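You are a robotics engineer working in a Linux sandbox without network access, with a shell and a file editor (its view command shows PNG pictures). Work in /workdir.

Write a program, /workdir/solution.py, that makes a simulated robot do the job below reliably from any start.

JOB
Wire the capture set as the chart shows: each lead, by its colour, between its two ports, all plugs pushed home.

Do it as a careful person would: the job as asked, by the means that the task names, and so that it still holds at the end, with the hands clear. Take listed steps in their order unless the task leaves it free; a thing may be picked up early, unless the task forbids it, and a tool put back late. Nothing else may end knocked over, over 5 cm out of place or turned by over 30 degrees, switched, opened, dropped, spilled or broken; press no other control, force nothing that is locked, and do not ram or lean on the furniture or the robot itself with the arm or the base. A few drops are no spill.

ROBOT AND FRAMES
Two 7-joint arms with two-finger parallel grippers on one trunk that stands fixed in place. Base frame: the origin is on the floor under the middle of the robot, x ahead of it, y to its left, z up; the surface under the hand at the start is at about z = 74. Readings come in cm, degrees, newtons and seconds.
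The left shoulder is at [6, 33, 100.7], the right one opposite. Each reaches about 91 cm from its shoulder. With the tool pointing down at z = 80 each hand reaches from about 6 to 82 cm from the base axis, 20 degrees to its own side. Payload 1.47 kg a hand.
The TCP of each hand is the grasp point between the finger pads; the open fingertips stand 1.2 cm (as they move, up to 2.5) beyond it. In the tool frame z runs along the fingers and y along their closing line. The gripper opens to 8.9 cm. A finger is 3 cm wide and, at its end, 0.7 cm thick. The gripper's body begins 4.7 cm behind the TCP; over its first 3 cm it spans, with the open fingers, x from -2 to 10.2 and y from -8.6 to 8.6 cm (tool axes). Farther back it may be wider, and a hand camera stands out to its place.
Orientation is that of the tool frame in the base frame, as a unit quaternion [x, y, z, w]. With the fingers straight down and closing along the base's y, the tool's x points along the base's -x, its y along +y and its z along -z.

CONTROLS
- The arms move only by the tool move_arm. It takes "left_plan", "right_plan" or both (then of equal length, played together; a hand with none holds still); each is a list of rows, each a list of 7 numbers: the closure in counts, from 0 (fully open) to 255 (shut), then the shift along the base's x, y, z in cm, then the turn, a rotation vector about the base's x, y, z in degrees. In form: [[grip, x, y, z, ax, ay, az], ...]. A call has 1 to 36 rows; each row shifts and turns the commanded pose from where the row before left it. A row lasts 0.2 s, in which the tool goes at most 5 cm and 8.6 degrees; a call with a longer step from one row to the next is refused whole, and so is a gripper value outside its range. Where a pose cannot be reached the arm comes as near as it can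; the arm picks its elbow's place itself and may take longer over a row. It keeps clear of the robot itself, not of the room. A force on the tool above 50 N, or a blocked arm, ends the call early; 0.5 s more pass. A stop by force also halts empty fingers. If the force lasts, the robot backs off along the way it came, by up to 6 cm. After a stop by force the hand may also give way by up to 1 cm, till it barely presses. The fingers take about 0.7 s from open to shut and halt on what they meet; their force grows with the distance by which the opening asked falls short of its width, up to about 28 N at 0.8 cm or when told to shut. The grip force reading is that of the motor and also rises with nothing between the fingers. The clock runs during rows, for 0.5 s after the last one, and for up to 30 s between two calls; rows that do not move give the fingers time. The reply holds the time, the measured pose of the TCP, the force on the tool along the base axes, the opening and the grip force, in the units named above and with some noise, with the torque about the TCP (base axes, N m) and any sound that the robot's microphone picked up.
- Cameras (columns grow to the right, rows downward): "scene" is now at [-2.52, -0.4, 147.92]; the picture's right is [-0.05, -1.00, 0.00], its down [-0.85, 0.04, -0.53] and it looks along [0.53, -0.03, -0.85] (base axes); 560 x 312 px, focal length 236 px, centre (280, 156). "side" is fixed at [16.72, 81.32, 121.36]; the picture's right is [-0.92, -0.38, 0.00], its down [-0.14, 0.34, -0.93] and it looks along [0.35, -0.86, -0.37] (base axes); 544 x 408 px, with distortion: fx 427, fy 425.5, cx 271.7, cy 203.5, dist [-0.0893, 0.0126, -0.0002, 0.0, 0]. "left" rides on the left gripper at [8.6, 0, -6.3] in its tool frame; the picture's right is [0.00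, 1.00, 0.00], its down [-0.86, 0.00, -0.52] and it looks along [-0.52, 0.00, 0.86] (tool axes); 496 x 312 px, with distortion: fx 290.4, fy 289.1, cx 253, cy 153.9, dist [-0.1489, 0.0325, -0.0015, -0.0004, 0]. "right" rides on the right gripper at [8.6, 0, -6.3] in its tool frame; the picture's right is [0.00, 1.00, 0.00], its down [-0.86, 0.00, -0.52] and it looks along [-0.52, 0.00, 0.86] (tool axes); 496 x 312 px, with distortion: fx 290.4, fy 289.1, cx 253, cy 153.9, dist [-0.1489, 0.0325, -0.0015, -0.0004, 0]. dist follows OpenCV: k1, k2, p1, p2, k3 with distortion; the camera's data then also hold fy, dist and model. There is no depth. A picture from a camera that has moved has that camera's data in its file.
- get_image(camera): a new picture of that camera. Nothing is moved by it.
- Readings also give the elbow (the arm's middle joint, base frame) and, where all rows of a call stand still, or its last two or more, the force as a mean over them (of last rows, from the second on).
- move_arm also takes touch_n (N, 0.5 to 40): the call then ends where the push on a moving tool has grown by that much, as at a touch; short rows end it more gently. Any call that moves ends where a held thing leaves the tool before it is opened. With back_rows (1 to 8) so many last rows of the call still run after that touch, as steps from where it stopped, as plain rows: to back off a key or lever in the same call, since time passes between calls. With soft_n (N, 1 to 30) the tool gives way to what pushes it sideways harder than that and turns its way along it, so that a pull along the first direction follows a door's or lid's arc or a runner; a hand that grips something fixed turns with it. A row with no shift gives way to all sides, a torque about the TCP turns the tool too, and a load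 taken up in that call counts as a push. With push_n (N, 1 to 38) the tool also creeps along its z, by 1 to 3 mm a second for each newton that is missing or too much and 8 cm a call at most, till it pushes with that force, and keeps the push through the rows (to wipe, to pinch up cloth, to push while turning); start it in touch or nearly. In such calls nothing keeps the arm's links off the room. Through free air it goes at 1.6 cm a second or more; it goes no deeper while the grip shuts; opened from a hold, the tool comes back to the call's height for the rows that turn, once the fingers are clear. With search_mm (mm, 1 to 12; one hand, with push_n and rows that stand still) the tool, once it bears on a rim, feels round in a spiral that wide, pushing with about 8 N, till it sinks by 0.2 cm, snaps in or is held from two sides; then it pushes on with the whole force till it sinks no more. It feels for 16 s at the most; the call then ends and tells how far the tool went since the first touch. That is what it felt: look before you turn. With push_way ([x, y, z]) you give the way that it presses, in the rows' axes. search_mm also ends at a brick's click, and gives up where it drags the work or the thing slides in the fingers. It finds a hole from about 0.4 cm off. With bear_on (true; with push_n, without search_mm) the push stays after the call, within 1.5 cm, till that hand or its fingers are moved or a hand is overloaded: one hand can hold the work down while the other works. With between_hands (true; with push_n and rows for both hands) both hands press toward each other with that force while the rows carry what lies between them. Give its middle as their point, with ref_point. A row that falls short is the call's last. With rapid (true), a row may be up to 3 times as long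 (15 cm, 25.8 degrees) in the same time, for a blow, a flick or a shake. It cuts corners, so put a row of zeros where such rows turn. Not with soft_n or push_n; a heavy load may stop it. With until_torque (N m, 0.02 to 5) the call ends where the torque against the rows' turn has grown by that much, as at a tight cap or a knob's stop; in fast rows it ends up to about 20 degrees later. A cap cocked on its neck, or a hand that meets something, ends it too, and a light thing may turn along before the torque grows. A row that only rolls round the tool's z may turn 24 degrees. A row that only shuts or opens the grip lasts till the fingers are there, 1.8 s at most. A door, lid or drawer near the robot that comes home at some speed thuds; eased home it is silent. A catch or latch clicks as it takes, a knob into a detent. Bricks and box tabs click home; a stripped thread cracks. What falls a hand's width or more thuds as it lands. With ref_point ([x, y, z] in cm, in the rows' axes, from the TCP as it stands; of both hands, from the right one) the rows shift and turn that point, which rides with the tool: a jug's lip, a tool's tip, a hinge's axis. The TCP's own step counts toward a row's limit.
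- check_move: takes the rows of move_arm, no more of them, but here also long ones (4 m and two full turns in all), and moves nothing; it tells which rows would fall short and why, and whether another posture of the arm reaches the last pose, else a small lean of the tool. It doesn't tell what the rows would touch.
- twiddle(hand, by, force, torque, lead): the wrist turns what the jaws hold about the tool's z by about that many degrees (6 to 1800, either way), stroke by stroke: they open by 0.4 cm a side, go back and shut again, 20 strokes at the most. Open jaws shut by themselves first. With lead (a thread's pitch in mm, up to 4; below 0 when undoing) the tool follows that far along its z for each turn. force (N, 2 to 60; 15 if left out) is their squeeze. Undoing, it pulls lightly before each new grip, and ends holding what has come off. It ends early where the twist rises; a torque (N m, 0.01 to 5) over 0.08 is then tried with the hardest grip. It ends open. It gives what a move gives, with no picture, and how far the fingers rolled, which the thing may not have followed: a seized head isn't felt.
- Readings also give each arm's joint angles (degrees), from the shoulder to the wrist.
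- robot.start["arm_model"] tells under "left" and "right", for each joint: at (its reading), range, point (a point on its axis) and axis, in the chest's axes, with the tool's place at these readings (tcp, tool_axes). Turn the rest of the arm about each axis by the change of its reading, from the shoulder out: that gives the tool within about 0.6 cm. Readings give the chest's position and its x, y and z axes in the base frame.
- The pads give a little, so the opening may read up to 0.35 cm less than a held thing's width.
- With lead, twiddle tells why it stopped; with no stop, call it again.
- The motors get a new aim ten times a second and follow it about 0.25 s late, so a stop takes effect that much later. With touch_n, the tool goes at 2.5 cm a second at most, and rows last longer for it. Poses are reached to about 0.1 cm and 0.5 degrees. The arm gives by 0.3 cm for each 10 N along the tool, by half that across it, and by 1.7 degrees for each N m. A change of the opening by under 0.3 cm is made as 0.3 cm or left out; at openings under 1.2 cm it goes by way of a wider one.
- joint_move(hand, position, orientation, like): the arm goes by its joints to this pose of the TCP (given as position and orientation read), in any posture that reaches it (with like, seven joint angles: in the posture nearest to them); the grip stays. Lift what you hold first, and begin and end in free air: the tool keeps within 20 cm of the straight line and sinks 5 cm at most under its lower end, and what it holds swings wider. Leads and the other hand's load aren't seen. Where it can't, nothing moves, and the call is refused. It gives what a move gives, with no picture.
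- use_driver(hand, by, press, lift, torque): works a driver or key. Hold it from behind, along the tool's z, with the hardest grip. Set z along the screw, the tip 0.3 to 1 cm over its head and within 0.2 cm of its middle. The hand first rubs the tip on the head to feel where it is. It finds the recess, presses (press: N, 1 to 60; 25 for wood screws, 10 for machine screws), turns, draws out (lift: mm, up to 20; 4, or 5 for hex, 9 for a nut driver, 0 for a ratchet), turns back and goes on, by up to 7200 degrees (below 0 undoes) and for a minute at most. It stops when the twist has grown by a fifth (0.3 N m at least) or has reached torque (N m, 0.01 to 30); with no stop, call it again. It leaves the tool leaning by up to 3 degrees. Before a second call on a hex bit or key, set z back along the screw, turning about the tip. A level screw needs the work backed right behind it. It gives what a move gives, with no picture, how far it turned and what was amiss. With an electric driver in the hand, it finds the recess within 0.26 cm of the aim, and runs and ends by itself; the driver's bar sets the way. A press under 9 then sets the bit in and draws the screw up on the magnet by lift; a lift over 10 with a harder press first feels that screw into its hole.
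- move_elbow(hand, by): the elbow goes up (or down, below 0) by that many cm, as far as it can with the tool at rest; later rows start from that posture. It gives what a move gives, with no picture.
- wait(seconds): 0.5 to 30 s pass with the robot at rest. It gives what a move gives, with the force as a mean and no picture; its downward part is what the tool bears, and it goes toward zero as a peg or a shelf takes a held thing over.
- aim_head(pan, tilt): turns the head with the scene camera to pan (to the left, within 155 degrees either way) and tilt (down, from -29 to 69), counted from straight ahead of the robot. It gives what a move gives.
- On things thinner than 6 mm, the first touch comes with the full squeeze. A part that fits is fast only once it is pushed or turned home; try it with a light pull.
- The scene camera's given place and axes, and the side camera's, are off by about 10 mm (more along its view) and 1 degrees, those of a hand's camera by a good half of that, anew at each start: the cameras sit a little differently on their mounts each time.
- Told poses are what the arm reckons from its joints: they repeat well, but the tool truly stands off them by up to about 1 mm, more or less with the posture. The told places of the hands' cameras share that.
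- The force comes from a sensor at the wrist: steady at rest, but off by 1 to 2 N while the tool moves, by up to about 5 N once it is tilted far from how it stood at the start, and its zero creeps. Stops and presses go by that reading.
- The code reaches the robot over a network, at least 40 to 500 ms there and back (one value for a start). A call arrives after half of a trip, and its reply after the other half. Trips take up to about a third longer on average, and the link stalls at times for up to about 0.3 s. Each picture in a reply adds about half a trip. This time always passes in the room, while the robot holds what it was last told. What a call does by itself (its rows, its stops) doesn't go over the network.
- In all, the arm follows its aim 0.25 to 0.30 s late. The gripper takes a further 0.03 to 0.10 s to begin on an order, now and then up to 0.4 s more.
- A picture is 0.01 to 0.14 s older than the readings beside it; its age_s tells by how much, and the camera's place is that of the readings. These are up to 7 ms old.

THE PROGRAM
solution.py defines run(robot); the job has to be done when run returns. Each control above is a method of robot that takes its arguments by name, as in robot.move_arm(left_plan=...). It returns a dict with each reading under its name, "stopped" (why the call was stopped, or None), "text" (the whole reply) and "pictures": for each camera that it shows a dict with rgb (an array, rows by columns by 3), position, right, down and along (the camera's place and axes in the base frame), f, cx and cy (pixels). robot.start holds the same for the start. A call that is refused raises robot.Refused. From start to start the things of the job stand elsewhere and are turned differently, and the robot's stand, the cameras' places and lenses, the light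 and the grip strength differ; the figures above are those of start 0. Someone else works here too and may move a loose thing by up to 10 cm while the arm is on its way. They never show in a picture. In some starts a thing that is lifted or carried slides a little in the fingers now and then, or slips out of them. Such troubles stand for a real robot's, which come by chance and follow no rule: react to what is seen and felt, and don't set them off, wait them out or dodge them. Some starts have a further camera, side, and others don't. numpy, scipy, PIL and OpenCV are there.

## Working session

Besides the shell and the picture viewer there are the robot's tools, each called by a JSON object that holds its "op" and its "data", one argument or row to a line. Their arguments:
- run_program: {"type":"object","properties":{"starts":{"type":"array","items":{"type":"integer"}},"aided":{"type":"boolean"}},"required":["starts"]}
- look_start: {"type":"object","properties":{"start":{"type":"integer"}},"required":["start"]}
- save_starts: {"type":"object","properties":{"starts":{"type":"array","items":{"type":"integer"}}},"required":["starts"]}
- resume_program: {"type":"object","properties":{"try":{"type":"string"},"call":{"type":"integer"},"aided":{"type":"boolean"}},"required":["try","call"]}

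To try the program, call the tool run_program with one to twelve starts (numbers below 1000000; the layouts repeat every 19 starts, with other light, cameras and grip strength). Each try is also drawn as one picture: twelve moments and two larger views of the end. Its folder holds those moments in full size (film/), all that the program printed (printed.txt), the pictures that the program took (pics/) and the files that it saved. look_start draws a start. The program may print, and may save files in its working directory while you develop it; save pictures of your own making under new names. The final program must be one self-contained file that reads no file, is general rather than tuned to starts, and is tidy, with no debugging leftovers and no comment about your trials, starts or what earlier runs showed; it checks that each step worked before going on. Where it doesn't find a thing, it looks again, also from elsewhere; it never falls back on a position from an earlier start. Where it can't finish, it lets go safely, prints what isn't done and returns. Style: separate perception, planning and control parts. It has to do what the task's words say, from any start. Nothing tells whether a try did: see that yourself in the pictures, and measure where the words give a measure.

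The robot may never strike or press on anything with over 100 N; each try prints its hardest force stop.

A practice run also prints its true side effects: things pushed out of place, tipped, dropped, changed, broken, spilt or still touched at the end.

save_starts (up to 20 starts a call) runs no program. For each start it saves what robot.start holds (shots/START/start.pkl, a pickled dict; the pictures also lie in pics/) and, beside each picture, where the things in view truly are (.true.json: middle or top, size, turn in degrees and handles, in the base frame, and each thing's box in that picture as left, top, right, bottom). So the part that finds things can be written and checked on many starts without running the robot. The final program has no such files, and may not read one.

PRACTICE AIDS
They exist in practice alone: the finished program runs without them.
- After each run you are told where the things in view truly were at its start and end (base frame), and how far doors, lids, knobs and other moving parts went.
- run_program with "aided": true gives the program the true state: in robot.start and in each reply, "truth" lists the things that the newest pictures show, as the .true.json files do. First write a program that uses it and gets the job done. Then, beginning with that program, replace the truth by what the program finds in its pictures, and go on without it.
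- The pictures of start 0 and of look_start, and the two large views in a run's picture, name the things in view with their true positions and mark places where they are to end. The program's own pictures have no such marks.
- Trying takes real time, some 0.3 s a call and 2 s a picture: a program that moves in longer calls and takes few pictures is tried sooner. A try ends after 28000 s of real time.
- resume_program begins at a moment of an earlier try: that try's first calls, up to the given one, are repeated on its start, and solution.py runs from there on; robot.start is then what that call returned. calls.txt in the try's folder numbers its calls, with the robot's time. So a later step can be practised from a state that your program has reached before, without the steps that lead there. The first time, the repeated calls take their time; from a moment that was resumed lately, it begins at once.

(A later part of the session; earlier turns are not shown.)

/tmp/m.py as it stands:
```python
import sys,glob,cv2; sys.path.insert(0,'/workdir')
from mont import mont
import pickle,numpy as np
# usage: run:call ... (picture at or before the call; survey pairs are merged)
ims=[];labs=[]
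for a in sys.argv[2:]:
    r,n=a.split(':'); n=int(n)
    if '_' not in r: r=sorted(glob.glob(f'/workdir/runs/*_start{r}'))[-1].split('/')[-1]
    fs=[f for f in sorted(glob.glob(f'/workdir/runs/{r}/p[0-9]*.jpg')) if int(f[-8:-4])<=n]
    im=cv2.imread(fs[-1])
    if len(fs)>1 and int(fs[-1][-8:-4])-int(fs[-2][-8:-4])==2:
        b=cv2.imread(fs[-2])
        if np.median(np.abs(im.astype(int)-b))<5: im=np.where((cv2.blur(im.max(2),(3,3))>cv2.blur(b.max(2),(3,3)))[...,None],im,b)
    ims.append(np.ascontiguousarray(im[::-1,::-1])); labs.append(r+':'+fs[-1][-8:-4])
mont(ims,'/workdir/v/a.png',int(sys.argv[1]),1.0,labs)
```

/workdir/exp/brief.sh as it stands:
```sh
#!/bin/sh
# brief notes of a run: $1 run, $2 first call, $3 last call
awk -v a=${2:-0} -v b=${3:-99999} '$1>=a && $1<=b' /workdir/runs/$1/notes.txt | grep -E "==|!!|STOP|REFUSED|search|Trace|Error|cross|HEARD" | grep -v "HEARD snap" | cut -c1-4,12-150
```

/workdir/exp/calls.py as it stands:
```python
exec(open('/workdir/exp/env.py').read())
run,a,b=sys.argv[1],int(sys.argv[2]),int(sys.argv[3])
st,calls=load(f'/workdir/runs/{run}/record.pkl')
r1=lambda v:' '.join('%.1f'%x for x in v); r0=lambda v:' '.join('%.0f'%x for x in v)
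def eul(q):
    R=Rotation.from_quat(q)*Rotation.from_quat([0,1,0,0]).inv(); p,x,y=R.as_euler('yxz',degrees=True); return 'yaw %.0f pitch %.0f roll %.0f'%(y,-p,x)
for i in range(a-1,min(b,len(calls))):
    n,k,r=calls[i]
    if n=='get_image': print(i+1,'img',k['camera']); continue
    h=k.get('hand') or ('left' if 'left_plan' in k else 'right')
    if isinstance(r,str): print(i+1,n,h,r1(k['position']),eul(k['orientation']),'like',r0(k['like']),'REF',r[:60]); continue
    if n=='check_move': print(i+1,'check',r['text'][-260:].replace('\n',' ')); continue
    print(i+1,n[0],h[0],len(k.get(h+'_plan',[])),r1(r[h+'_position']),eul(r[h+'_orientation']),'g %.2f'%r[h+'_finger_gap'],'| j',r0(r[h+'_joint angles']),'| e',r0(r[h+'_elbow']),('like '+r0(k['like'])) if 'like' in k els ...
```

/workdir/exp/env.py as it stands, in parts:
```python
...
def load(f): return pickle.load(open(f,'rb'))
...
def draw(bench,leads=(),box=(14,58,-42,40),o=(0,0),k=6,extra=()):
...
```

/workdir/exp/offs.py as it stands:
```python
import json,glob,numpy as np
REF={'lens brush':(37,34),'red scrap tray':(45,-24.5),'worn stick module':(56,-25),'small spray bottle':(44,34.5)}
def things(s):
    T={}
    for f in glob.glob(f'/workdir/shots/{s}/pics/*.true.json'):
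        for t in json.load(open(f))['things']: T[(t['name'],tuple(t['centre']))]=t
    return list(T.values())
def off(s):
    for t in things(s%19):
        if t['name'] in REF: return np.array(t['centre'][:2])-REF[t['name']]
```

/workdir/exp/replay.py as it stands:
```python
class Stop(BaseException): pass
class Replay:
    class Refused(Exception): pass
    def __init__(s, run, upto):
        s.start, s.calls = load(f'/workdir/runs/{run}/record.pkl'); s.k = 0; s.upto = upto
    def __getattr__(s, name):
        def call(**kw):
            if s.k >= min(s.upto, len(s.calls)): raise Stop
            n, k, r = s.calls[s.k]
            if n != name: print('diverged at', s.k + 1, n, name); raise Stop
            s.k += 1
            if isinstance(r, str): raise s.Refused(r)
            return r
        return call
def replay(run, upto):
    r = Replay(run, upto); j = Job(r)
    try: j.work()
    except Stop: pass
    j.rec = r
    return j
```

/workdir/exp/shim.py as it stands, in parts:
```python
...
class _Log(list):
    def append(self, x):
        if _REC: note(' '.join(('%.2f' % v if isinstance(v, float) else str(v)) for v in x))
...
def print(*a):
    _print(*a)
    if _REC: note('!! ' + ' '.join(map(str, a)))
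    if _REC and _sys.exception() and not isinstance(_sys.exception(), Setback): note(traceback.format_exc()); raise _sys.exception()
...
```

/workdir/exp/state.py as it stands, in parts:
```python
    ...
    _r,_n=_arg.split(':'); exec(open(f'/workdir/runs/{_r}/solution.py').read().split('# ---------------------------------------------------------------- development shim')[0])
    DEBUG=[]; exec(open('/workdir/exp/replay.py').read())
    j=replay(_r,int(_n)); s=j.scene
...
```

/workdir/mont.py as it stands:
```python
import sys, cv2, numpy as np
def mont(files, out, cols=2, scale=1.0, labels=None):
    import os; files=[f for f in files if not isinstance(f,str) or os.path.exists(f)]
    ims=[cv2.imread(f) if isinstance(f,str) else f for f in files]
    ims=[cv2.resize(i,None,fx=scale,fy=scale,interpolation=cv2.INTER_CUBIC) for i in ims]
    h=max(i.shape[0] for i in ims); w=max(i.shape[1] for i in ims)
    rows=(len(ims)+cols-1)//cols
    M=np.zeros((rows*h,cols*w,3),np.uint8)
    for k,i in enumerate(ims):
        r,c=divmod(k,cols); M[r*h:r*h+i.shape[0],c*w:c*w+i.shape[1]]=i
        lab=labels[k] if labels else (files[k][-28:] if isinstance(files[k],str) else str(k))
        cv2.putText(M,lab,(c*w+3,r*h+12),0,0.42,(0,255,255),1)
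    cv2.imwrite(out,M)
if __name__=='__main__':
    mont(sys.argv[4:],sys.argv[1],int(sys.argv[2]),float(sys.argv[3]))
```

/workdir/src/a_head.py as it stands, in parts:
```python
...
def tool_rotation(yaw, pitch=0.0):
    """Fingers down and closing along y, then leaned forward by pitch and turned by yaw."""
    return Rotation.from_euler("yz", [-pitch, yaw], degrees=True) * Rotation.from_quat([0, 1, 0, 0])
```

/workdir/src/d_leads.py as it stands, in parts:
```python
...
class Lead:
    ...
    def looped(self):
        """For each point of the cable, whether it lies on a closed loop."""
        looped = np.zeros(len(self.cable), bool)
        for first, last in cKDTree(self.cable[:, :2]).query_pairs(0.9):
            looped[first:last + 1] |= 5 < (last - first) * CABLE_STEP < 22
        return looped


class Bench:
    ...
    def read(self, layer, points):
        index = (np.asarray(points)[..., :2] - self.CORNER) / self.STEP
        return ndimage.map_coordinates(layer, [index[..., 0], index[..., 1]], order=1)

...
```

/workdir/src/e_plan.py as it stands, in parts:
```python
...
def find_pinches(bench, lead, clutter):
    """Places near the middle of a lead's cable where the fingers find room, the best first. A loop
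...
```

View /workdir/v/a.png

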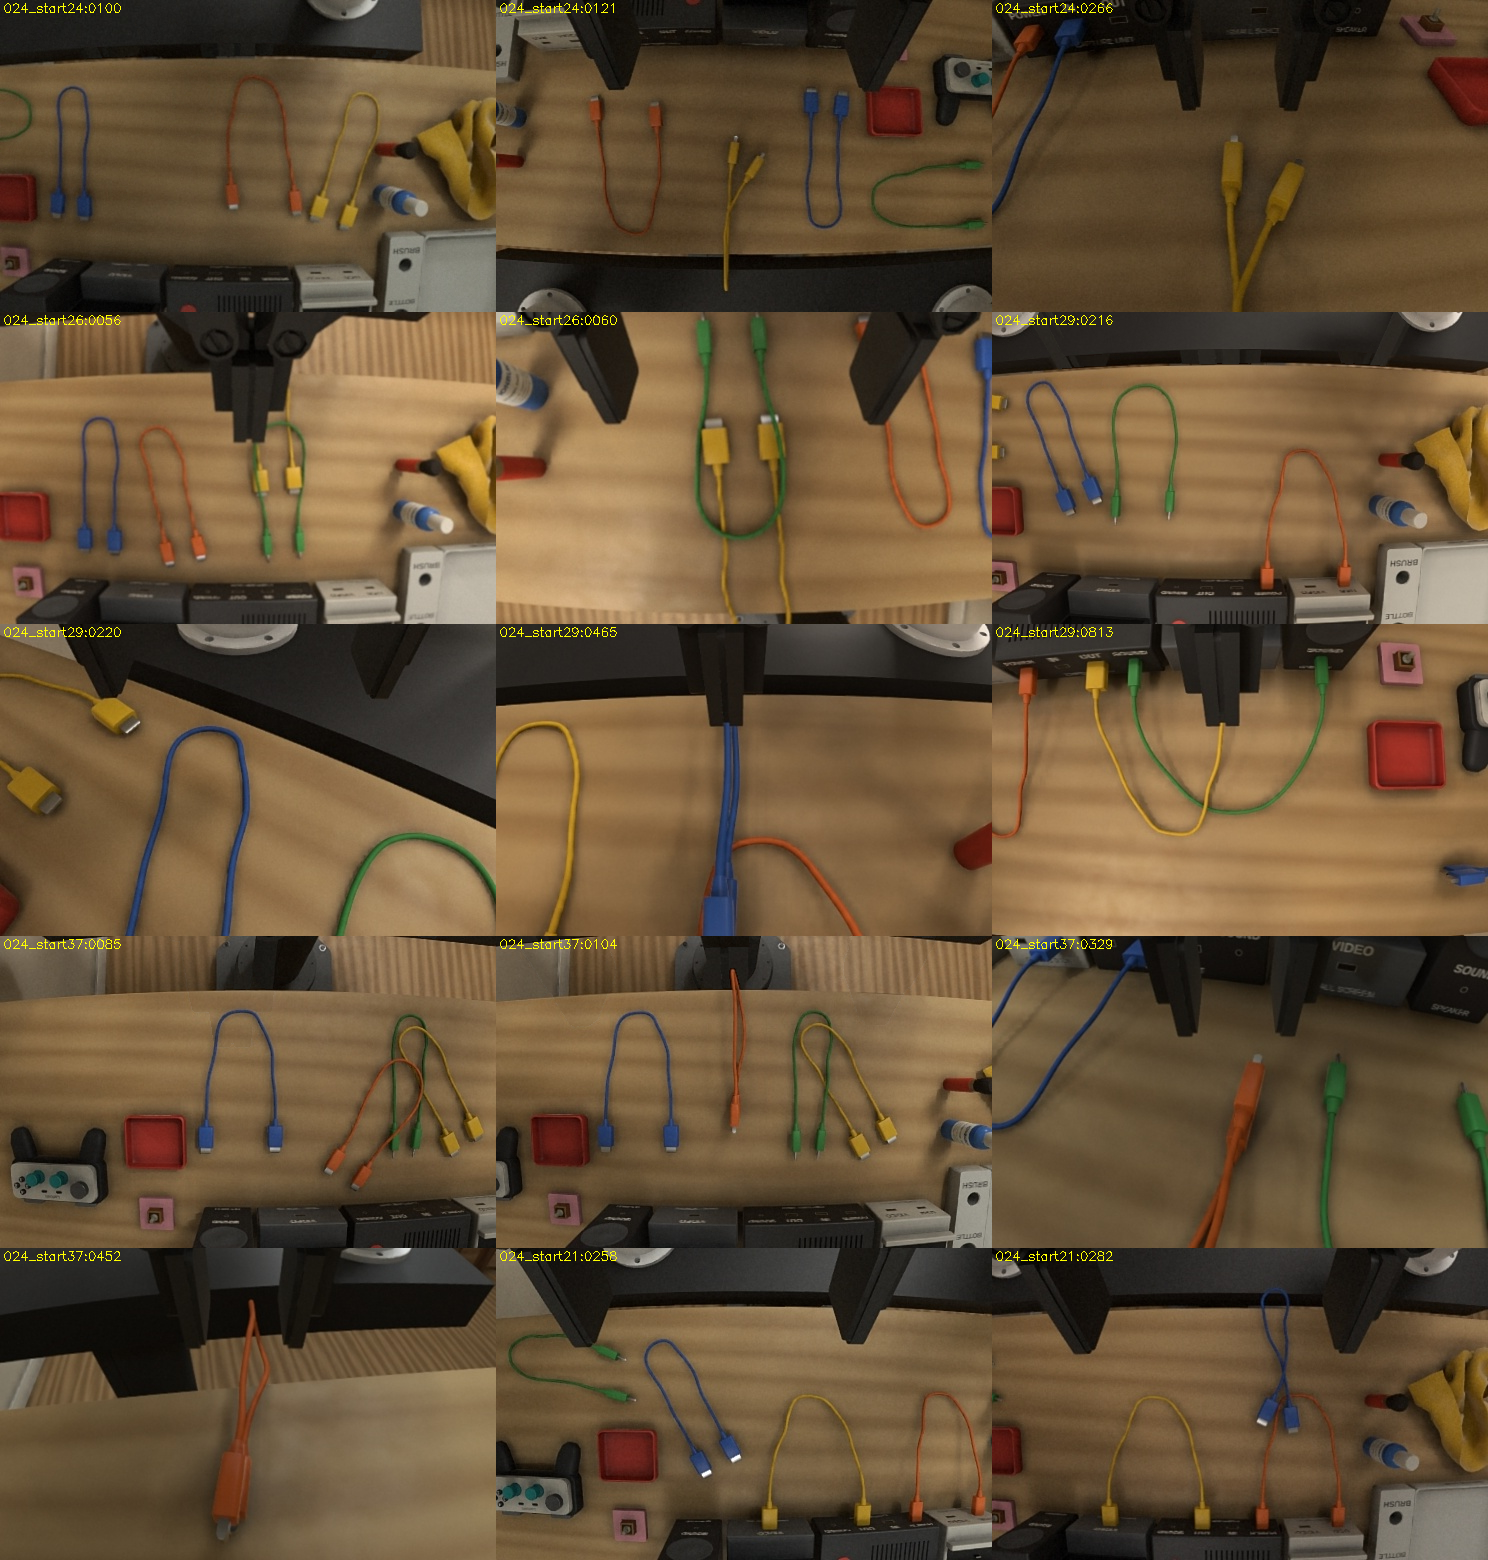

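```bash
cd /workdir && cat > /tmp/j.py <<'E'
exec(open('/workdir/exp/env.py').read())
np.set_printoptions(precision=2,suppress=True,linewidth=200)
run=sys.argv[1]; st,calls=load(f'/workdir/runs/{run}/record.pkl')
for a,b in zip(sys.argv[2::2],sys.argv[3::2]):
  print()
  for n in range(int(a),int(b)+1):
    name,k,r=calls[n-1]
    if name!='move_arm': continue
    s='left' if 'left_plan' in k else 'right'
    R=Rotation.from_quat(r[s+'_orientation']); e=(R*tool_rotation(0,0).inv()).as_rotvec(degrees=True)
    print(n,np.array(r[s+'_position']),'roll,-pitch,yaw',e,'F',np.array(r[s+'_contact_force']),'M',np.array(r[s+'_moment']),r.get('heard') or '', 'search' if 'search_mm' in k else '', r[s+'_finger_gap'])
E
python3 /tmp/j.py 024_start21 331 348 448 460; python3 /tmp/j.py 024_start34 374 388;  python3 /tmp/j.py 023_start14 76 86
```

```text
331 [ 46.01 -24.51  79.43] roll,-pitch,yaw [ 0.   -4.93  0.34] F [-0.7  0.7  0.4] M [-0.09 -0.11 -0.02]   1.21
332 [ 45.99 -24.5   79.44] roll,-pitch,yaw [ 0.   -4.93  0.34] F [-0.5  0.5  0. ] M [-0.05 -0.09 -0.02]   1.21
333 [ 46.36 -24.47  79.4 ] roll,-pitch,yaw [ 0.   -4.93  0.34] F [-0.5  0.5  0.2] M [-0.06 -0.08 -0.02]   1.21
334 [ 46.63 -24.51  79.44] roll,-pitch,yaw [ 0.   -4.93  0.34] F [-2.7 -0.8  0.6] M [-0.12 -0.08 -0.08]   1.21
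335 [ 46.81 -24.52  79.42] roll,-pitch,yaw [-0.11 -4.7   0.34] F [-6.1 -0.4  2.4] M [-0.06 -0.02 -0.05]   1.21
336 [ 47.13 -24.52  79.44] roll,-pitch,yaw [ 0.   -4.47  0.46] F [-6.1  0.7  1.1] M [-0.06  0.03 -0.01]   1.21
337 [ 47.22 -24.51  79.46] roll,-pitch,yaw [-0.11 -4.24  0.57] F [-9.6  0.5  1.6] M [-0.04  0.09  0.  ]   1.21
338 [ 47.35 -24.55  79.48] roll,-pitch,yaw [-0.11 -3.9   0.69] F [-15.4   0.9   4.1] M [-0.06  0.12 -0.01]   1.21
339 [ 47.37 -24.55  79.5 ] roll,-pitch,yaw [-0.23 -3.55  0.8 ] F [-19.4   1.1   3.8] M [-0.05  0.16 -0.02]   1.21
340 [ 47.4  -24.55  79.53] roll,-pitch,yaw [-0.23 -2.98  0.8 ] F [-24.    0.8   2.3] M [-0.05  0.26 -0.03]   1.21
341 [ 47.33 -24.55  79.5 ] roll,-pitch,yaw [ 0.11 -4.59  0.57] F [  7.4   2.5 -14.4] M [-0.02  0.09  0.03]   1.21
342 [ 47.32 -24.53  79.43] roll,-pitch,yaw [-0.11 -4.7   0.34] F [-1.5  0.1 -0.7] M [-0.06  0.03 -0.03]  search 1.21
343 [ 47.33 -24.53  79.44] roll,-pitch,yaw [-0.23 -4.47  0.46] F [-11.6  -0.3   6.8] M [-0.1  -0.04 -0.04]   1.21
344 [ 47.38 -24.53  79.47] roll,-pitch,yaw [-0.23 -3.9   0.46] F [-14.3  -0.1   3.9] M [-0.1   0.1  -0.04]   1.21
345 [ 47.4  -24.54  79.49] roll,-pitch,yaw [-0.23 -3.44  0.69] F [-18.9   1.    4.5] M [-0.05  0.15 -0.01]   1.21
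346 [ 47.43 -24.5   79.53] roll,-pitch,yaw [-0.34 -2.86  0.57] F [-24.4  -0.5   3.4] M [-0.1   0.25 -0.03]   1.21
347 [ 47.35 -24.52  79.46] roll,-pitch,yaw [ 0.   -4.47  0.57] F [  7.8   2.3 -14.2] M [-0.02  0.06  0.01]   1.21
348 [ 44.09 -24.52  80.05] roll,-pitch,yaw [-0.11 -4.81  0.57] F [-0.2  0.6  0. ] M [-0.09 -0.04 -0.01]   1.21

448 [ 45.98 -24.53  79.49] roll,-pitch,yaw [-0.11 -5.04  0.23] F [-0.2  0.7 -0.5] M [-0.08 -0.09 -0.03]   1.21
449 [ 45.94 -24.53  79.49] roll,-pitch,yaw [-0.11 -5.27  0.34] F [-0.3  0.8  0. ] M [-0.1  -0.07 -0.02]   1.21
450 [ 46.31 -24.51  79.46] roll,-pitch,yaw [-0.11 -5.27  0.34] F [-0.5  0.7  0.1] M [-0.1  -0.1  -0.02]   1.21
451 [ 46.55 -24.52  79.38] roll,-pitch,yaw [-0.23 -5.04  0.23] F [-2.7  0.6 -0.9] M [-0.16  0.04 -0.05]   1.21
452 [ 46.82 -24.48  79.34] roll,-pitch,yaw [-0.11 -4.81  0.46] F [-5.5  1.3 -0.9] M [-0.1   0.04 -0.01]   1.21
453 [ 47.17 -24.5   79.34] roll,-pitch,yaw [-0.23 -4.93  0.34] F [-5.2  0.5  0.3] M [-0.11  0.05 -0.03]   1.21
454 [ 47.29 -24.52  79.34] roll,-pitch,yaw [-0.23 -4.7   0.34] F [-10.2   1.2   2.8] M [-0.12  0.05 -0.02]   1.21
455 [ 47.38 -24.49  79.37] roll,-pitch,yaw [-0.23 -4.24  0.34] F [-14.4   1.1   3.4] M [-0.12  0.13 -0.03]   1.21
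456 [ 47.82 -24.5   79.35] roll,-pitch,yaw [-0.23 -4.36  0.34] F [-11.2   0.9  -0.5] M [-0.13  0.15 -0.05] snap  1.21
457 [ 47.79 -24.5   79.32] roll,-pitch,yaw [-0.11 -4.93  0.34] F [ 3.2  1.1 -8.6] M [-0.06  0.12  0.  ]   1.21
458 [ 47.8  -24.5   79.33] roll,-pitch,yaw [-0.11 -4.93  0.34] F [-0.3  0.5  0.3] M [-0.08 -0.08 -0.02]   2.01
459 [ 46.61 -24.52  87.83] roll,-pitch,yaw [-0.11 -5.04 -0.23] F [-0.1  0.7  0.2] M [-0.08 -0.03 -0.02]   2.01
460 [ 46.84 -24.56  87.45] roll,-pitch,yaw [-0.11 -5.04 -0.23] F [-0.5  0.7  0.3] M [-0.1  -0.08 -0.01]   2.01

374 [51.49  9.03 79.5 ] roll,-pitch,yaw [ 0.46 -4.81  0.34] F [-0.1  0.1  0. ] M [-0.05 -0.03  0.  ]   2.11
375 [51.48  9.02 79.51] roll,-pitch,yaw [ 0.46 -4.81  0.34] F [-0.1  0.1 -0.1] M [-0.05 -0.04  0.  ]   2.11
376 [51.85  9.04 79.51] roll,-pitch,yaw [ 0.46 -4.81  0.46] F [-0.1  0.2 -0.1] M [-0.07 -0.02  0.  ]   2.11
377 [52.09  9.03 79.41] roll,-pitch,yaw [ 0.46 -4.7   0.34] F [-2.8  0.4 -0.5] M [-0.08  0.03  0.01]   2.11
378 [52.27  8.99 79.43] roll,-pitch,yaw [ 0.57 -4.47  0.34] F [-6.8  0.9  2.3] M [-0.05  0.09  0.02]   2.11
379 [52.37  8.99 79.45] roll,-pitch,yaw [ 0.46 -4.24  0.23] F [-10.8   0.5   2.2] M [-0.11  0.15  0.03]   2.11
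380 [52.41  8.99 79.47] roll,-pitch,yaw [ 0.57 -3.67  0.11] F [-15.6   1.1   1.5] M [-0.11  0.25  0.07]   2.11
381 [52.49  8.97 79.48] roll,-pitch,yaw [ 0.69 -3.44  0.11] F [-20.8   2.1   4.1] M [-0.11  0.28  0.11]   2.11
382 [52.53  8.98 79.49] roll,-pitch,yaw [ 0.57 -2.98  0.  ] F [-23.1   1.    2.5] M [-0.16  0.36  0.08]   2.11
383 [52.46  9.02 79.45] roll,-pitch,yaw [ 0.11 -4.47 -0.11] F [  9.9  -6.5 -14.2] M [-0.2   0.11 -0.19]   2.08
384 [52.52  8.93 79.49] roll,-pitch,yaw [ 1.03 -3.21  2.29] F [-1.3  0.1 -0.5] M [-0.18 -0.05  0.01]  search 2.08
385 [52.54  8.91 79.5 ] roll,-pitch,yaw [ 1.38 -2.87  2.29] F [-10.2   3.4   4.5] M [-0.08  0.01  0.12]   2.08
386 [52.56  8.92 79.52] roll,-pitch,yaw [ 1.37 -2.41  2.18] F [-13.2   1.4   2.8] M [-0.16  0.12  0.07]   2.08
387 [52.61  8.91 79.53] roll,-pitch,yaw [ 1.37 -1.95  2.06] F [-17.5   1.8   3.6] M [-0.17  0.21  0.09]   2.08
388 [52.64  8.92 79.55] roll,-pitch,yaw [ 1.37 -1.37  1.83] F [-23.4   1.5   2.9] M [-0.17  0.38  0.11]   2.08

76 [46.32 18.58 79.2 ] roll,-pitch,yaw [ 0.23 -4.59  0.23] F [-0.2  0.5  0.2] M [-0.08 -0.04 -0.02]   2.11
77 [46.3  18.57 79.21] roll,-pitch,yaw [ 0.23 -4.7   0.11] F [0.  0.5 0.1] M [-0.07 -0.02 -0.01]   2.11
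78 [46.68 18.62 79.19] roll,-pitch,yaw [ 0.23 -4.7   0.23] F [-0.2  0.6  0. ] M [-0.1  -0.03  0.  ]   2.11
79 [46.96 18.61 79.22] roll,-pitch,yaw [ 0.23 -4.59  0.11] F [-2.3  0.   0.8] M [-0.08  0.02 -0.01]   2.11
80 [47.12 18.58 79.24] roll,-pitch,yaw [ 0.34 -4.36  0.11] F [-6.9  0.6  2.9] M [-0.06  0.07  0.01]   2.11
81 [47.16 18.59 79.27] roll,-pitch,yaw [ 0.34 -3.78  0.  ] F [-11.3   0.4   2.3] M [-0.13  0.17 -0.04]   2.11
82 [47.18 18.6  79.31] roll,-pitch,yaw [ 0.34 -3.44 -0.23] F [-16.8   1.1   3.7] M [-0.12  0.27 -0.04]   2.09
83 [47.36 18.62 79.31] roll,-pitch,yaw [ 0.34 -3.09 -0.34] F [-19.    0.5   2.7] M [-0.18  0.37 -0.06]   2.09
84 [47.45 18.63 79.36] roll,-pitch,yaw [ 0.46 -2.75 -0.23] F [-23.3   1.4   4. ] M [-0.19  0.44 -0.04]   2.09
85 [46.91 18.69 79.37] roll,-pitch,yaw [ 0.34 -3.78  0.23] F [-2.5  0.6 -9.9] M [-0.08  0.34  0.01]   2.09
86 [46.97 18.66 79.35] roll,-pitch,yaw [ 0.34 -3.67  0.23] F [0.  0.6 0.4] M [-0.09 -0.01 -0.01]   2.88
```

```bash
cd /workdir && awk '($1>=79 && $1<=107)||($1>=423&&$1<=431)||($1>=665&&$1<=675)||($1>=755&&$1<=765)' runs/024_start29/notes.txt | cut -c1-4,12-150; awk '($1>=302 && $1<=311)||($1>=625&&$1<=651)' runs/024_start21/notes.txt | grep -E "down|gap|pinch" ; sh exp/brief.sh 024_start33; sh exp/brief.sh 024_start23; grep -h "stopped\|STOP" runs/024_start24/notes.txt; python3 /tmp/m.py 3 29:82 29:429 29:672 21:305 21:628 19:215
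```

```text
  79 survey o:[[35, -3, 6], [34, 2, 6]] b:[[36, -18, 24], [38, -22, 24]] y:[[42, 14, -24], [44, 19, -24]] g:[[32, -37, 66], [23, -37, 72]]
  79 8.51 426 ((0, 13), (2, 6), (0, -2), (1, 14), (1, -2), (2, -2), (3, 4), (3, -2))
  79 == CARRY orange -> [22.03  5.48] 0.0 
  82 pinch right [16.89 -2.35 74.2 ] 94.07 2.20 0.00 -0.17 -8.60
  85 down [-0.02 -0.05  0.52]
  87 gap 0.00
  87 !! Setback: the fingers did not get the cable alone.
  95 survey o:[[35, 2, 6], [35, -3, 6]] b:[[37, -18, 18], [38, -23, 24]] y:[[43, 14, -24], [44, 19, -18]] g:[[24, -37, 66], [33, -37, 60]]
  95 9.10 644 ((0, 13), (2, 6), (0, -2), (1, 14), (1, -2), (2, -2), (3, 4), (3, -2))
  95 == CARRY orange -> [22.03  5.48] 0.0 
 102 pinch right [16.94 -2.28 74.2 ] -87.03 2.20 0.25 -0.09 -14.77
 105 down [-0.03  0.1   0.48]
 107 gap 0.00
 107 !! Setback: the fingers did not get the cable alone.
 423 survey y:[[39, 1, -6], [40, -7, 6]]
 423 4.98 16 ((0, -2),)
 423 == PLUG yellow [39.5 -6.6] 6 -> -14.3
 429 stereo 13 -2.01
 429 fit right [39.35 -6.66 74.5 ] 4.13 0.12 [-0.15 -0.06  0.  ]
 431 !! Setback: the fingers met something beside the plug.
 665 survey y:[[40, 7, 54], [50, -14, 0]]
 665 == PLUG yellow [39.6  7.2] 54 -> -0.9
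 672 stereo 13 2.43
 672 fit left [39.31  7.01 74.5 ] 51.77 0.02 [-0.29 -0.19  0.  ]
 674 !! Setback: the fingers met something beside the plug.
 755 survey y:[[40, 6, 54], [50, -14, 0]]
 755 == PLUG yellow [40.1  6.3] 54 -> -0.9
 761 stereo 13 0.95
 761 fit right [39.93  6.02 74.5 ] 52.13 0.01 [-0.17 -0.28  0.  ]
 764 gap 2.07
 305  567.0 pinch right [17.82 11.04 74.26] 5.06 2.20 2.75 0.88 0.91
 309  574.5 down [-0.04  0.    0.44]
 311  576.7 gap 0.00
 628 1182.3 pinch right [17.47  7.72 74.26] -17.13 2.20 1.50 0.54 -18.24
 632 1190.2 down [0.05 0.01 0.46]
 634 1192.5 gap 0.00
 645 1212.3 pinch right [17.06  7.92 74.26] -28.30 2.20 1.50 0.48 -9.50
 649 1220.0 down [0.02 0.07 0.48]
 651 1222.2 gap 0.00
  58 cross ('blue', 'orange') {('orange', 'blue')}
  62 cross ('green', 'yellow') set()
  62 == CARRY orange -> [ 29.5  -22.56] -90 
  83 == CARRY yellow -> [22.    0.44] 0.0 
 103 == CARRY orange -> [ 29.5  -22.56] -90 
 111 !! Setback: the fingers did not get the cable alone.
 119 == PLUG yellow [39.4 -1.4] 18 -> -9.4
 148 == PLUG yellow [40.   5.6] 42 -> 4.0
 178 == CARRY orange -> [ 29.5  -22.56] -90 
 200 == CARRY blue -> [ 26.5  -52.56] 90 
 219 == PLUG green [45.6 12.2] -24 -> -0.2
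 250 == PLUG green [41.2  7. ] 54 -> -19.6
 285 cross ('blue', 'orange') set()
 285 == CARRY orange -> [22.   16.44] 0.0 
 297 STOP stopped in row 27 (right hand): the held thing left the tool; the commanded pose is now the measured one
 297 !! Setback: the right hand did not get where it was sent: stopped in row 27 (right hand): the held thing left the tool; the commanded pose
 313 == PLUG orange [38.  19.8] -18 -> 23.3
 343 == PLUG orange [39.8 12.2] -30 -> 12.4
 373 == CARRY blue -> [22.    2.44] 0.0 
 393 == CARRY blue -> [22.   14.44] 0.0 
 412 == PLUG blue [39.6 17.6] -6 -> 18.5
 443 == PLUG blue [40.2  9.6] -24 -> 8.2
 467 == INSPECT
 499 !! Done: all plugs were seen home in their ports.
  60 cross ('blue', 'orange') set()
  64 cross ('green', 'yellow') {('green', 'yellow')}
  64 == CARRY blue -> [ 26.63 -16.52] -90 
  78 !! Setback: the right hand did not get where it was sent: out of reach.
  89 cross ('green', 'yellow') {('yellow', 'green')}
  89 == CARRY orange -> [22.13 -7.52] 0.0 
 110 == CARRY yellow -> [22.13  6.48] 0.0 
 114 !! Setback: no hand can take the yellow lead there.
 124 cross ('green', 'yellow') {('green', 'yellow')}
 124 == CARRY orange -> [22.13  6.48] 0.0 
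 145 == CARRY green -> [22.13 -7.52] 0.0 
 165 == CARRY orange -> [22.13 12.48] 0.0 
 184 == PLUG yellow [35. 22.] -6 -> 0.7
 214 == PLUG yellow [36.7 24.9] 72 -> 14.1
 243 == PLUG orange [39.8 17.4] 6 -> 33.4
 272 == PLUG orange [39.8  8.2] -66 -> 22.5
 302 == CARRY blue -> [22.13  6.48] 0.0 
 321 == CARRY green -> [26.63 -9.52] -90 
 342 == CARRY blue -> [22.13 -1.52] 0.0 
 362 == PLUG blue [39.9  2.6] 0 -> 28.6
 400 == PLUG blue [37.73  2.2 ] -72 -> 18.3
 431 == CARRY green -> [22.13 -3.52] 0.0 
 451 == PLUG green [39.1 -8.4] 0 -> -9.5
 481 == PLUG green [39.9  0.3] 36 -> 9.9
 506 == INSPECT
 540 !! Done: all plugs were seen home in their ports.
```

View /workdir/v/a.png

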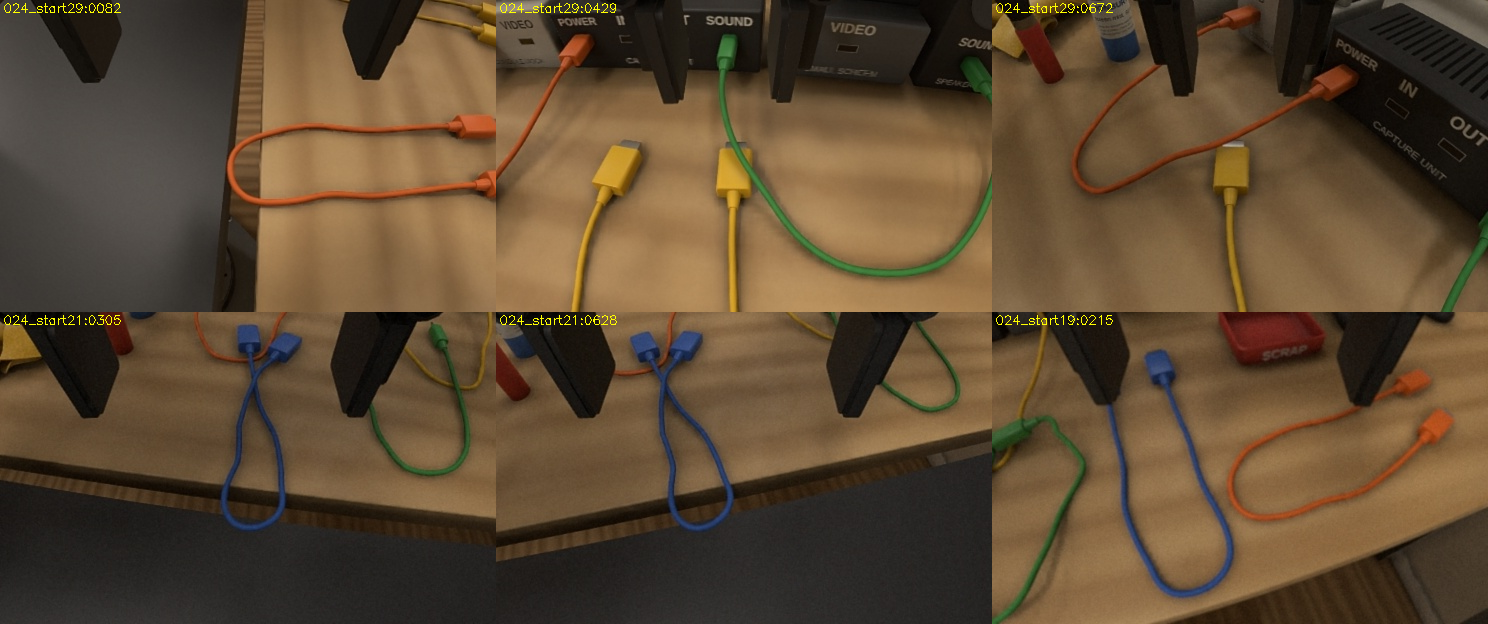

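```bash
cd /workdir && python3 /tmp/j.py 024_start29 83 88 103 107; python3 /tmp/j.py 024_start21 306 311 629 634 663 668; python3 exp/calls.py 024_start29 85 85 | cut -c1-900; grep -h " down " runs/02[04]_*/notes.txt -B1 | grep -v "^--" | paste - - | awk '{gsub(/[\[\]]/," "); print $5,$6,$8,$10,"|",$NF}' | sort -n | head -40;  grep -h "force" runs/024_start24/calls.txt | head
```

```text
83 [17.   -2.34 84.47] roll,-pitch,yaw [-0.   -0.39 93.49] F [-0.4 -0.2  0.5] M [ 0.02 -0.06  0.01]   2.28
84 [16.85 -2.4  78.86] roll,-pitch,yaw [-0.13  0.26 93.89] F [-0.2  0.1  0.3] M [-0.02 -0.02  0.01]   2.24
85 [16.87 -2.4  76.95] roll,-pitch,yaw [-0.    0.13 93.89] F [-0.2  0.2  0.3] M [-0.03 -0.03  0.01]   2.24
86 [16.87 -2.39 76.95] roll,-pitch,yaw [-0.13 -0.   93.89] F [-0.4  0.1  0.5] M [-0.01 -0.06  0.02]   2.24
87 [16.87 -2.39 76.95] roll,-pitch,yaw [-0.    0.13 93.89] F [0.  0.2 0.6] M [-0.03  0.    0.01]   0.0
88 [16.87 -2.39 76.95] roll,-pitch,yaw [-0.    0.13 93.89] F [-0.2  0.   0.4] M [ 0.01 -0.02  0.01]   0.0

103 [16.93 -2.36 84.42] roll,-pitch,yaw [  0.13  -0.13 -87.89] F [-0.3  0.5  0.2] M [-0.07 -0.04  0.  ]   2.16
104 [16.92 -2.27 78.84] roll,-pitch,yaw [  0.13  -0.13 -86.92] F [-0.4  0.4  0.3] M [-0.06 -0.06  0.  ]   2.16
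105 [16.91 -2.18 76.91] roll,-pitch,yaw [  0.13  -0.13 -86.92] F [-0.4  0.5  0.5] M [-0.08 -0.05  0.01]   2.16
106 [16.91 -2.18 76.91] roll,-pitch,yaw [  0.13  -0.13 -86.92] F [-0.5  0.3  0.6] M [-0.04 -0.08  0.01]   2.16
107 [16.94 -2.18 77.  ] roll,-pitch,yaw [ -0.25   0.25 -87.41] F [-0.7  0.2  0.6] M [-0.03 -0.1   0.01]   0.0

306 [17.91 11.   84.47] roll,-pitch,yaw [ 0.11 -0.11  5.27] F [-0.4  0.4  0.4] M [-0.05 -0.07 -0.01]   8.87
307 [17.92 11.   84.56] roll,-pitch,yaw [ 0.23 -0.11  5.27] F [-0.6  0.4  0. ] M [-0.05 -0.11  0.  ]   2.16
308 [17.79 11.08 78.93] roll,-pitch,yaw [-0.11  0.11  5.04] F [-0.4  0.4  0.7] M [-0.04 -0.07 -0.02]   2.16
309 [17.78 11.04 76.93] roll,-pitch,yaw [-0.11  0.11  5.04] F [-0.4  0.3  0.4] M [-0.02 -0.06  0.  ]   2.16
310 [17.8  11.06 77.05] roll,-pitch,yaw [-0.11  0.    5.04] F [-0.4  0.4  0.3] M [-0.04 -0.07  0.  ]   2.16
311 [17.8  11.06 77.05] roll,-pitch,yaw [-0.11  0.11  5.04] F [-0.3  0.3  0.3] M [-0.02 -0.05  0.  ]   0.0

629 [17.47  7.67 84.45] roll,-pitch,yaw [ -0.12  -0.12 -17.02] F [-0.4  0.4 -0.1] M [-0.06 -0.08 -0.04]   8.87
630 [17.47  7.67 84.46] roll,-pitch,yaw [ -0.12  -0.12 -17.02] F [-0.2  0.5 -0.1] M [-0.08 -0.07 -0.04]   2.16
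631 [17.51  7.75 79.06] roll,-pitch,yaw [  0.12  -0.12 -17.02] F [ 0.3  0.5 -0.2] M [-0.04  0.01 -0.02]   2.16
632 [17.52  7.73 76.95] roll,-pitch,yaw [  0.23  -0.12 -17.02] F [-0.4  0.1 -0.1] M [-0.01 -0.08 -0.03]   2.16
633 [17.52  7.74 76.96] roll,-pitch,yaw [  0.23  -0.12 -17.02] F [-0.5  0.2  0. ] M [-0.02 -0.09 -0.03]   2.16
634 [17.51  7.76 77.07] roll,-pitch,yaw [  0.23  -0.12 -17.02] F [-0.3  0.4  0.1] M [-0.05 -0.07 -0.02]   0.0

663 [17.45  7.77 93.07] roll,-pitch,yaw [  0.12   0.   -17.02] F [-0.2  0.2  0. ] M [-0.03 -0.06 -0.03]   8.87
665 [19.35  7.52 84.47] roll,-pitch,yaw [0.   0.11 5.96] F [-0.3  0.1  0.1] M [-0.02 -0.08 -0.02]   8.87
666 [19.36  7.51 84.48] roll,-pitch,yaw [0.   0.   5.96] F [-0.5  0.5  0.1] M [-0.08 -0.1  -0.02]   2.16
667 [19.39  7.65 78.94] roll,-pitch,yaw [-0.11  0.11  5.96] F [-0.5  0.3  0. ] M [-0.06 -0.09 -0.03]   2.16
668 [19.41  7.65 76.52] roll,-pitch,yaw [0.   0.   6.42] F [-0.2  0.4  0.6] M [-0.07 -0.08 -0.03]   2.16
85 m r 10 16.9 -2.4 77.0 yaw 94 pitch -0 roll 0 g 2.24 | j 65 -2 5 159 0 23 156 | e 7 -29 130  
16.89 -2.35 94.07 0.00 | 0.52
16.94 -2.28 -87.03 0.25 | 0.48
17.06 7.92 -28.30 1.50 | 0.48
17.47 7.72 -17.13 1.50 | 0.46
17.82 11.04 5.06 2.75 | 0.44
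19.39 7.61 6.05 3.75 | 0.03
19.96 -1.18 -125.16 0.25 | 0.03
20.06 -9.36 32.81 1.50 | 0.09
20.23 8.91 337.30 2.25 | 0.03
21.08 -6.38 94.46 0.00 | 0.04
21.22 -9.8 110.72 0.25 | 0.08
21.44 -20.29 237.85 1.00 | 0.1
21.47 7.26 330.50 1.75 | 0.03
21.51 -4.25 -102.09 0.25 | 0.06
21.57 -7.87 112.78 0.25 | 0.02
21.62 -20.41 249.62 0.50 | 0.08
21.62 -4.83 -91.03 0.25 | 0.07
21.63 -11.98 268.33 0.25 | 0.08
21.67 -7.82 -84.69 0.25 | 0.07
21.71 19.2 94.31 0.00 | 0.07
21.75 9.6 305.98 0.75 | 0.03
21.77 15.42 103.10 0.25 | 0.07
21.79 -20.11 247.42 1.25 | 0.09
21.79 15.41 101.27 0.25 | 0.06
21.79 3.4 261.85 0.25 | 0.04
21.8 13.57 98.07 0.25 | 0.03
21.8 6.11 277.15 0.25 | 0.06
21.81 15.47 104.49 0.25 | 0.05
21.83 -20.46 -104.35 1.00 | 0.08
21.85 10.04 -105.77 0.00 | 0.04
21.85 10.12 282.54 0.00 | 0.04
21.87 -10.29 -105.98 0.25 | 0.04
21.88 -7.2 -98.56 0.25 | 0.1
21.92 7.26 306.73 1.00 | 0.04
21.95 6.7 82.49 0.25 | 0.11
22.17 7.44 263.47 0.25 | 0.09
22.81 -8.43 -92.89 0.00 | 0.07
22.97 2.69 266.44 0.00 | 0.11
23.67 -22.89 -151.27 6.25 | 0.09
23.94 -3.3 -72.32 0.75 | 0.06
```

```bash
cd /workdir && python3 - <<'E'
import pickle
for run,ns in (('024_start29',(85,86)),('024_start21',(309,310,668)),('024_start19',(218,)),('024_start23',(77,78))):
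    st,calls=pickle.load(open(f'runs/{run}/record.pkl','rb'))
    for n in ns:
        name,k,r=calls[n-1]; s='left' if 'left_plan' in k else 'right'
        print(run,n,r['stopped'],r[s+'_joint angles'],r[s+'_position'],r[s+'_contact_force']); print('   ',[l for l in r['text'].splitlines() if not l.startswith(('left_','right_','chest','head','clock'))])
print(st['arm_model']['right']['range'])
st,calls=pickle.load(open(f'runs/024_start24/record.pkl','rb'))
for i,(n,k,r) in enumerate(calls):
    if not isinstance(r,str) and r.get('stopped') and 'touch' not in r['stopped']: print(i+1,r['stopped'],{a:b for a,b in k.items() if 'plan' not in a})
E
```

```text
024_start29 85 None [65.4, -1.6, 5.1, 158.6, 0.4, 23.1, 156.2] [16.87, -2.4, 76.95] [-0.2, 0.2, 0.3]
    ["right joints allow a turn about the tool's z of: [20.0, -330.0]"]
024_start29 86 None [65.4, -1.6, 5.1, 158.6, 0.4, 23.1, 156.2] [16.87, -2.39, 76.95] [-0.4, 0.1, 0.5]
    ["right joints allow a turn about the tool's z of: [20.0, -330.0]"]
024_start21 309 None [61.1, 18.1, 13.5, 131.5, -8.0, 31.2, -104.3] [17.78, 11.04, 76.93] [-0.4, 0.3, 0.4]
    ["right joints allow a turn about the tool's z of: [320.0, -110.0]"]
024_start21 310 None [61.0, 17.9, 13.6, 131.5, -7.9, 31.4, -104.3] [17.8, 11.06, 77.05] [-0.4, 0.4, 0.3]
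    ["right joints allow a turn about the tool's z of: [320.0, -110.0]"]
024_start21 668 stopped in row 10 (right hand): the force on the tool changed by as much as was asked; the commanded pose now lies on the row's line, as far along as the tool got [69.8, 14.3, 1.9, 137.7, -0.9, 28.1, -114.0] [19.41, 7.65, 76.52] [-0.2, 0.4, 0.6]
    ["right joints allow a turn about the tool's z of: [330.0, -100.0]", "stopped in row 10 (right hand): the force on the tool changed by as much as was asked; the commanded pose now lies on the row's line, as far along as the tool got"]
024_start19 218 stopped in row 9 (left hand): the force on the tool changed by as much as was asked; the commanded pose now lies on the row's line, as far along as the tool got [48.2, 32.5, 16.7, 108.8, -13.5, 40.7, -124.7] [30.44, -16.34, 76.91] [-0.2, 0.8, 1.4]
    ["left joints allow a turn about the tool's z of: [80.0, -340.0]", "stopped in row 9 (left hand): the force on the tool changed by as much as was asked; the commanded pose now lies on the row's line, as far along as the tool got"]
024_start23 77 None [-17.1, -38.3, 66.9, 166.4, 53.5, 45.1, 175.6] [26.65, -16.85, 79.39] [0.1, 0.0, 0.0]
    ["right hand out of reach, approached as far as the arm can: row 27 (row 27: the arm would meet the robot's body; short by 1.3 cm and 0.0 degrees)", "right joints allow a turn about the tool's z of: [0.0, -360.0]"]
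024_start23 78 None [-17.1, -38.3, 66.9, 166.3, 53.5, 45.1, 175.6] [26.66, -16.84, 79.41] [0.1, -0.1, 0.0]
    ["right hand out of reach, approached as far as the arm can: row 1 (row 1: the arm would meet the robot's body; short by 1.3 cm and 0.0 degrees)", "right joints allow a turn about the tool's z of: [0.0, -360.0]"]
[[-175.0, 175.0], [-116.0, 118.0], [-175.0, 175.0], [-3.0, 181.0], [-175.0, 175.0], [-95.0, 178.0], [-175.0, 175.0]]
14 stopped in row 12 (right hand): the force on the tool changed by as much as was asked; the commanded pose now lies on the row's line, as far along as the tool got {'touch_n': 3.0}
67 stopped in row 11 (right hand): the force on the tool changed by as much as was asked; the commanded pose now lies on the row's line, as far along as the tool got {'touch_n': 3.0}
87 stopped in row 10 (right hand): the force on the tool changed by as much as was asked; the commanded pose now lies on the row's line, as far along as the tool got {'touch_n': 3.0}
108 stopped in row 10 (left hand): the force on the tool passed its limit at 50 N (the readings are from after the stop); the commanded pose is now the measured one {'touch_n': 3.0}
186 stopped in row 10 (right hand): the force on the tool changed by as much as was asked; the commanded pose now lies on the row's line, as far along as the tool got {'touch_n': 3.0}
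```

```bash
cd /workdir && cat > /tmp/r.py <<'E'
exec(open('/workdir/exp/env.py').read()); exec(open('/workdir/exp/replay.py').read())
np.set_printoptions(precision=2,suppress=True,linewidth=200)
j=replay('024_start26',60); sc=j.scene
l=sc.leads['green']; print(l.middle,l.looped.any(),len(l.cable)*.25,l.inward)
ps=find_pinches(sc.bench,l,sc.clutter)
for p in ps[:12]: print(p.point,round(p.yaw),p.gap,p.off_middle,round(p.cost,2))
im=draw(sc.bench,sc.leads.values(),box=(20,64,-20,45),k=12); cv2.imwrite('/workdir/v/a.png',im)
E
python3 /tmp/r.py; python3 /tmp/j.py 024_start29 430 431 673 674 718 719; python3 - <<'E'
import pickle,numpy as np,glob
rows=[]
for f in sorted(glob.glob('/workdir/runs/024*/')):
    st,calls=pickle.load(open(f+'record.pkl','rb'))
    L=[l.split() for l in open(f+'notes.txt') if l[:4].strip().isdigit()]
    for i,w in enumerate(L):
        if w[2]=='stereo':
            v=L[i+1]; n=int(w[0]); col=next(x[4] for x in L[i::-1] if x[2:4]==['==','PLUG']); xy=[float(a) for a in ' '.join(v[4:]).replace('[',' ').replace(']',' ').split()[:2]]
            T=[t for t in calls[n-1][2].get('truth',[]) if t['name']==col+' plug']; t=min(T,key=lambda t:np.linalg.norm(np.array(t['centre'][:2])-xy))
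            rows.append((col,t['tilt'],float(w[4]),t['centre'][2]))
for c in ('orange','blue','yellow','green'):
    f=np.array([r[2] for r in rows if r[0]==c and r[1]==90 and r[3]<74.7]); print(c,len(f),f.mean().round(2),f.std().round(2),f.min(),f.max(),[(r[1],r[2]) for r in rows if r[0]==c and r[1]!=90])
E
```

```text
Setback: no hand can take the green lead there.
[35.82 19.89 74.16] False 35.25 3.84878403787407
[36.29 19.01 74.16] -65 1.4 1.0 1.21
[36.29 19.01 74.16] 115 1.4 1.0 1.21
[36.29 19.01 74.16] -65 1.8 1.0 1.82
[36.29 19.01 74.16] 115 1.8 1.0 1.82
[36.29 19.01 74.16] -65 2.2 1.0 2.44
[36.29 19.01 74.16] 115 2.2 1.0 2.44
[36.04 19.91 74.16] -84 2.2 0.0 3.77
[36.04 19.91 74.16] 96 2.2 0.0 3.77
[36.04 19.91 74.16] -84 1.8 0.0 3.85
[36.04 19.91 74.16] 96 1.8 0.0 3.85
[36.13 19.45 74.16] -74 1.4 0.5 3.92
[36.13 19.45 74.16] 106 1.4 0.5 3.92

430 [38.55 -6.71 78.66] roll,-pitch,yaw [ 0.11 -4.81  3.78] F [-1.3  1.  -0.3] M [-0.17 -0.19  0.  ]   3.28
431 [38.67 -6.68 76.92] roll,-pitch,yaw [ 0.11 -5.28  4.24] F [-1.   1.1  1.4] M [-0.18 -0.14  0.01]   3.32

673 [38.89  6.41 78.67] roll,-pitch,yaw [ 2.49 -4.63 51.71] F [ 0.3 -0.1 -0.3] M [ 0.04  0.05 -0.01]   3.28
674 [38.87  6.4  77.23] roll,-pitch,yaw [ 2.49 -4.63 51.71] F [ 0.4  0.  -0.1] M [ 0.01  0.02 -0.02]   3.28

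718 [39.28  6.03 78.64] roll,-pitch,yaw [ 2.61 -4.26 50.59] F [ 0.2 -0.3 -0.2] M [0.07 0.04 0.  ]   3.25
719 [39.17  6.09 77.21] roll,-pitch,yaw [ 2.01 -4.62 50.07] F [ 0.5 -0.4 -0.4] M [ 0.09  0.07 -0.01]   3.25
orange 17 0.65 0.48 -0.23 1.48 [(88, -1.49)]
blue 15 2.69 1.11 0.86 4.62 [(89, -0.11), (87, -1.39), (89, 1.18)]
yellow 19 0.79 0.99 -2.01 2.43 [(89, 1.22), (86, -1.87), (86, -1.71)]
green 16 1.84 0.67 0.63 2.92 [(88, 1.0), (88, -0.2), (89, 0.66), (87, -0.33), (86, -3.15), (85, -3.58), (88, -0.13), (87, -0.11), (87, -0.42), (88, 0.5), (70, -18.74), (85, -3.45), (85, -5.0), (84, -5.3), (88, -0.16), (88, -1.27), (88, -0.91)]
```

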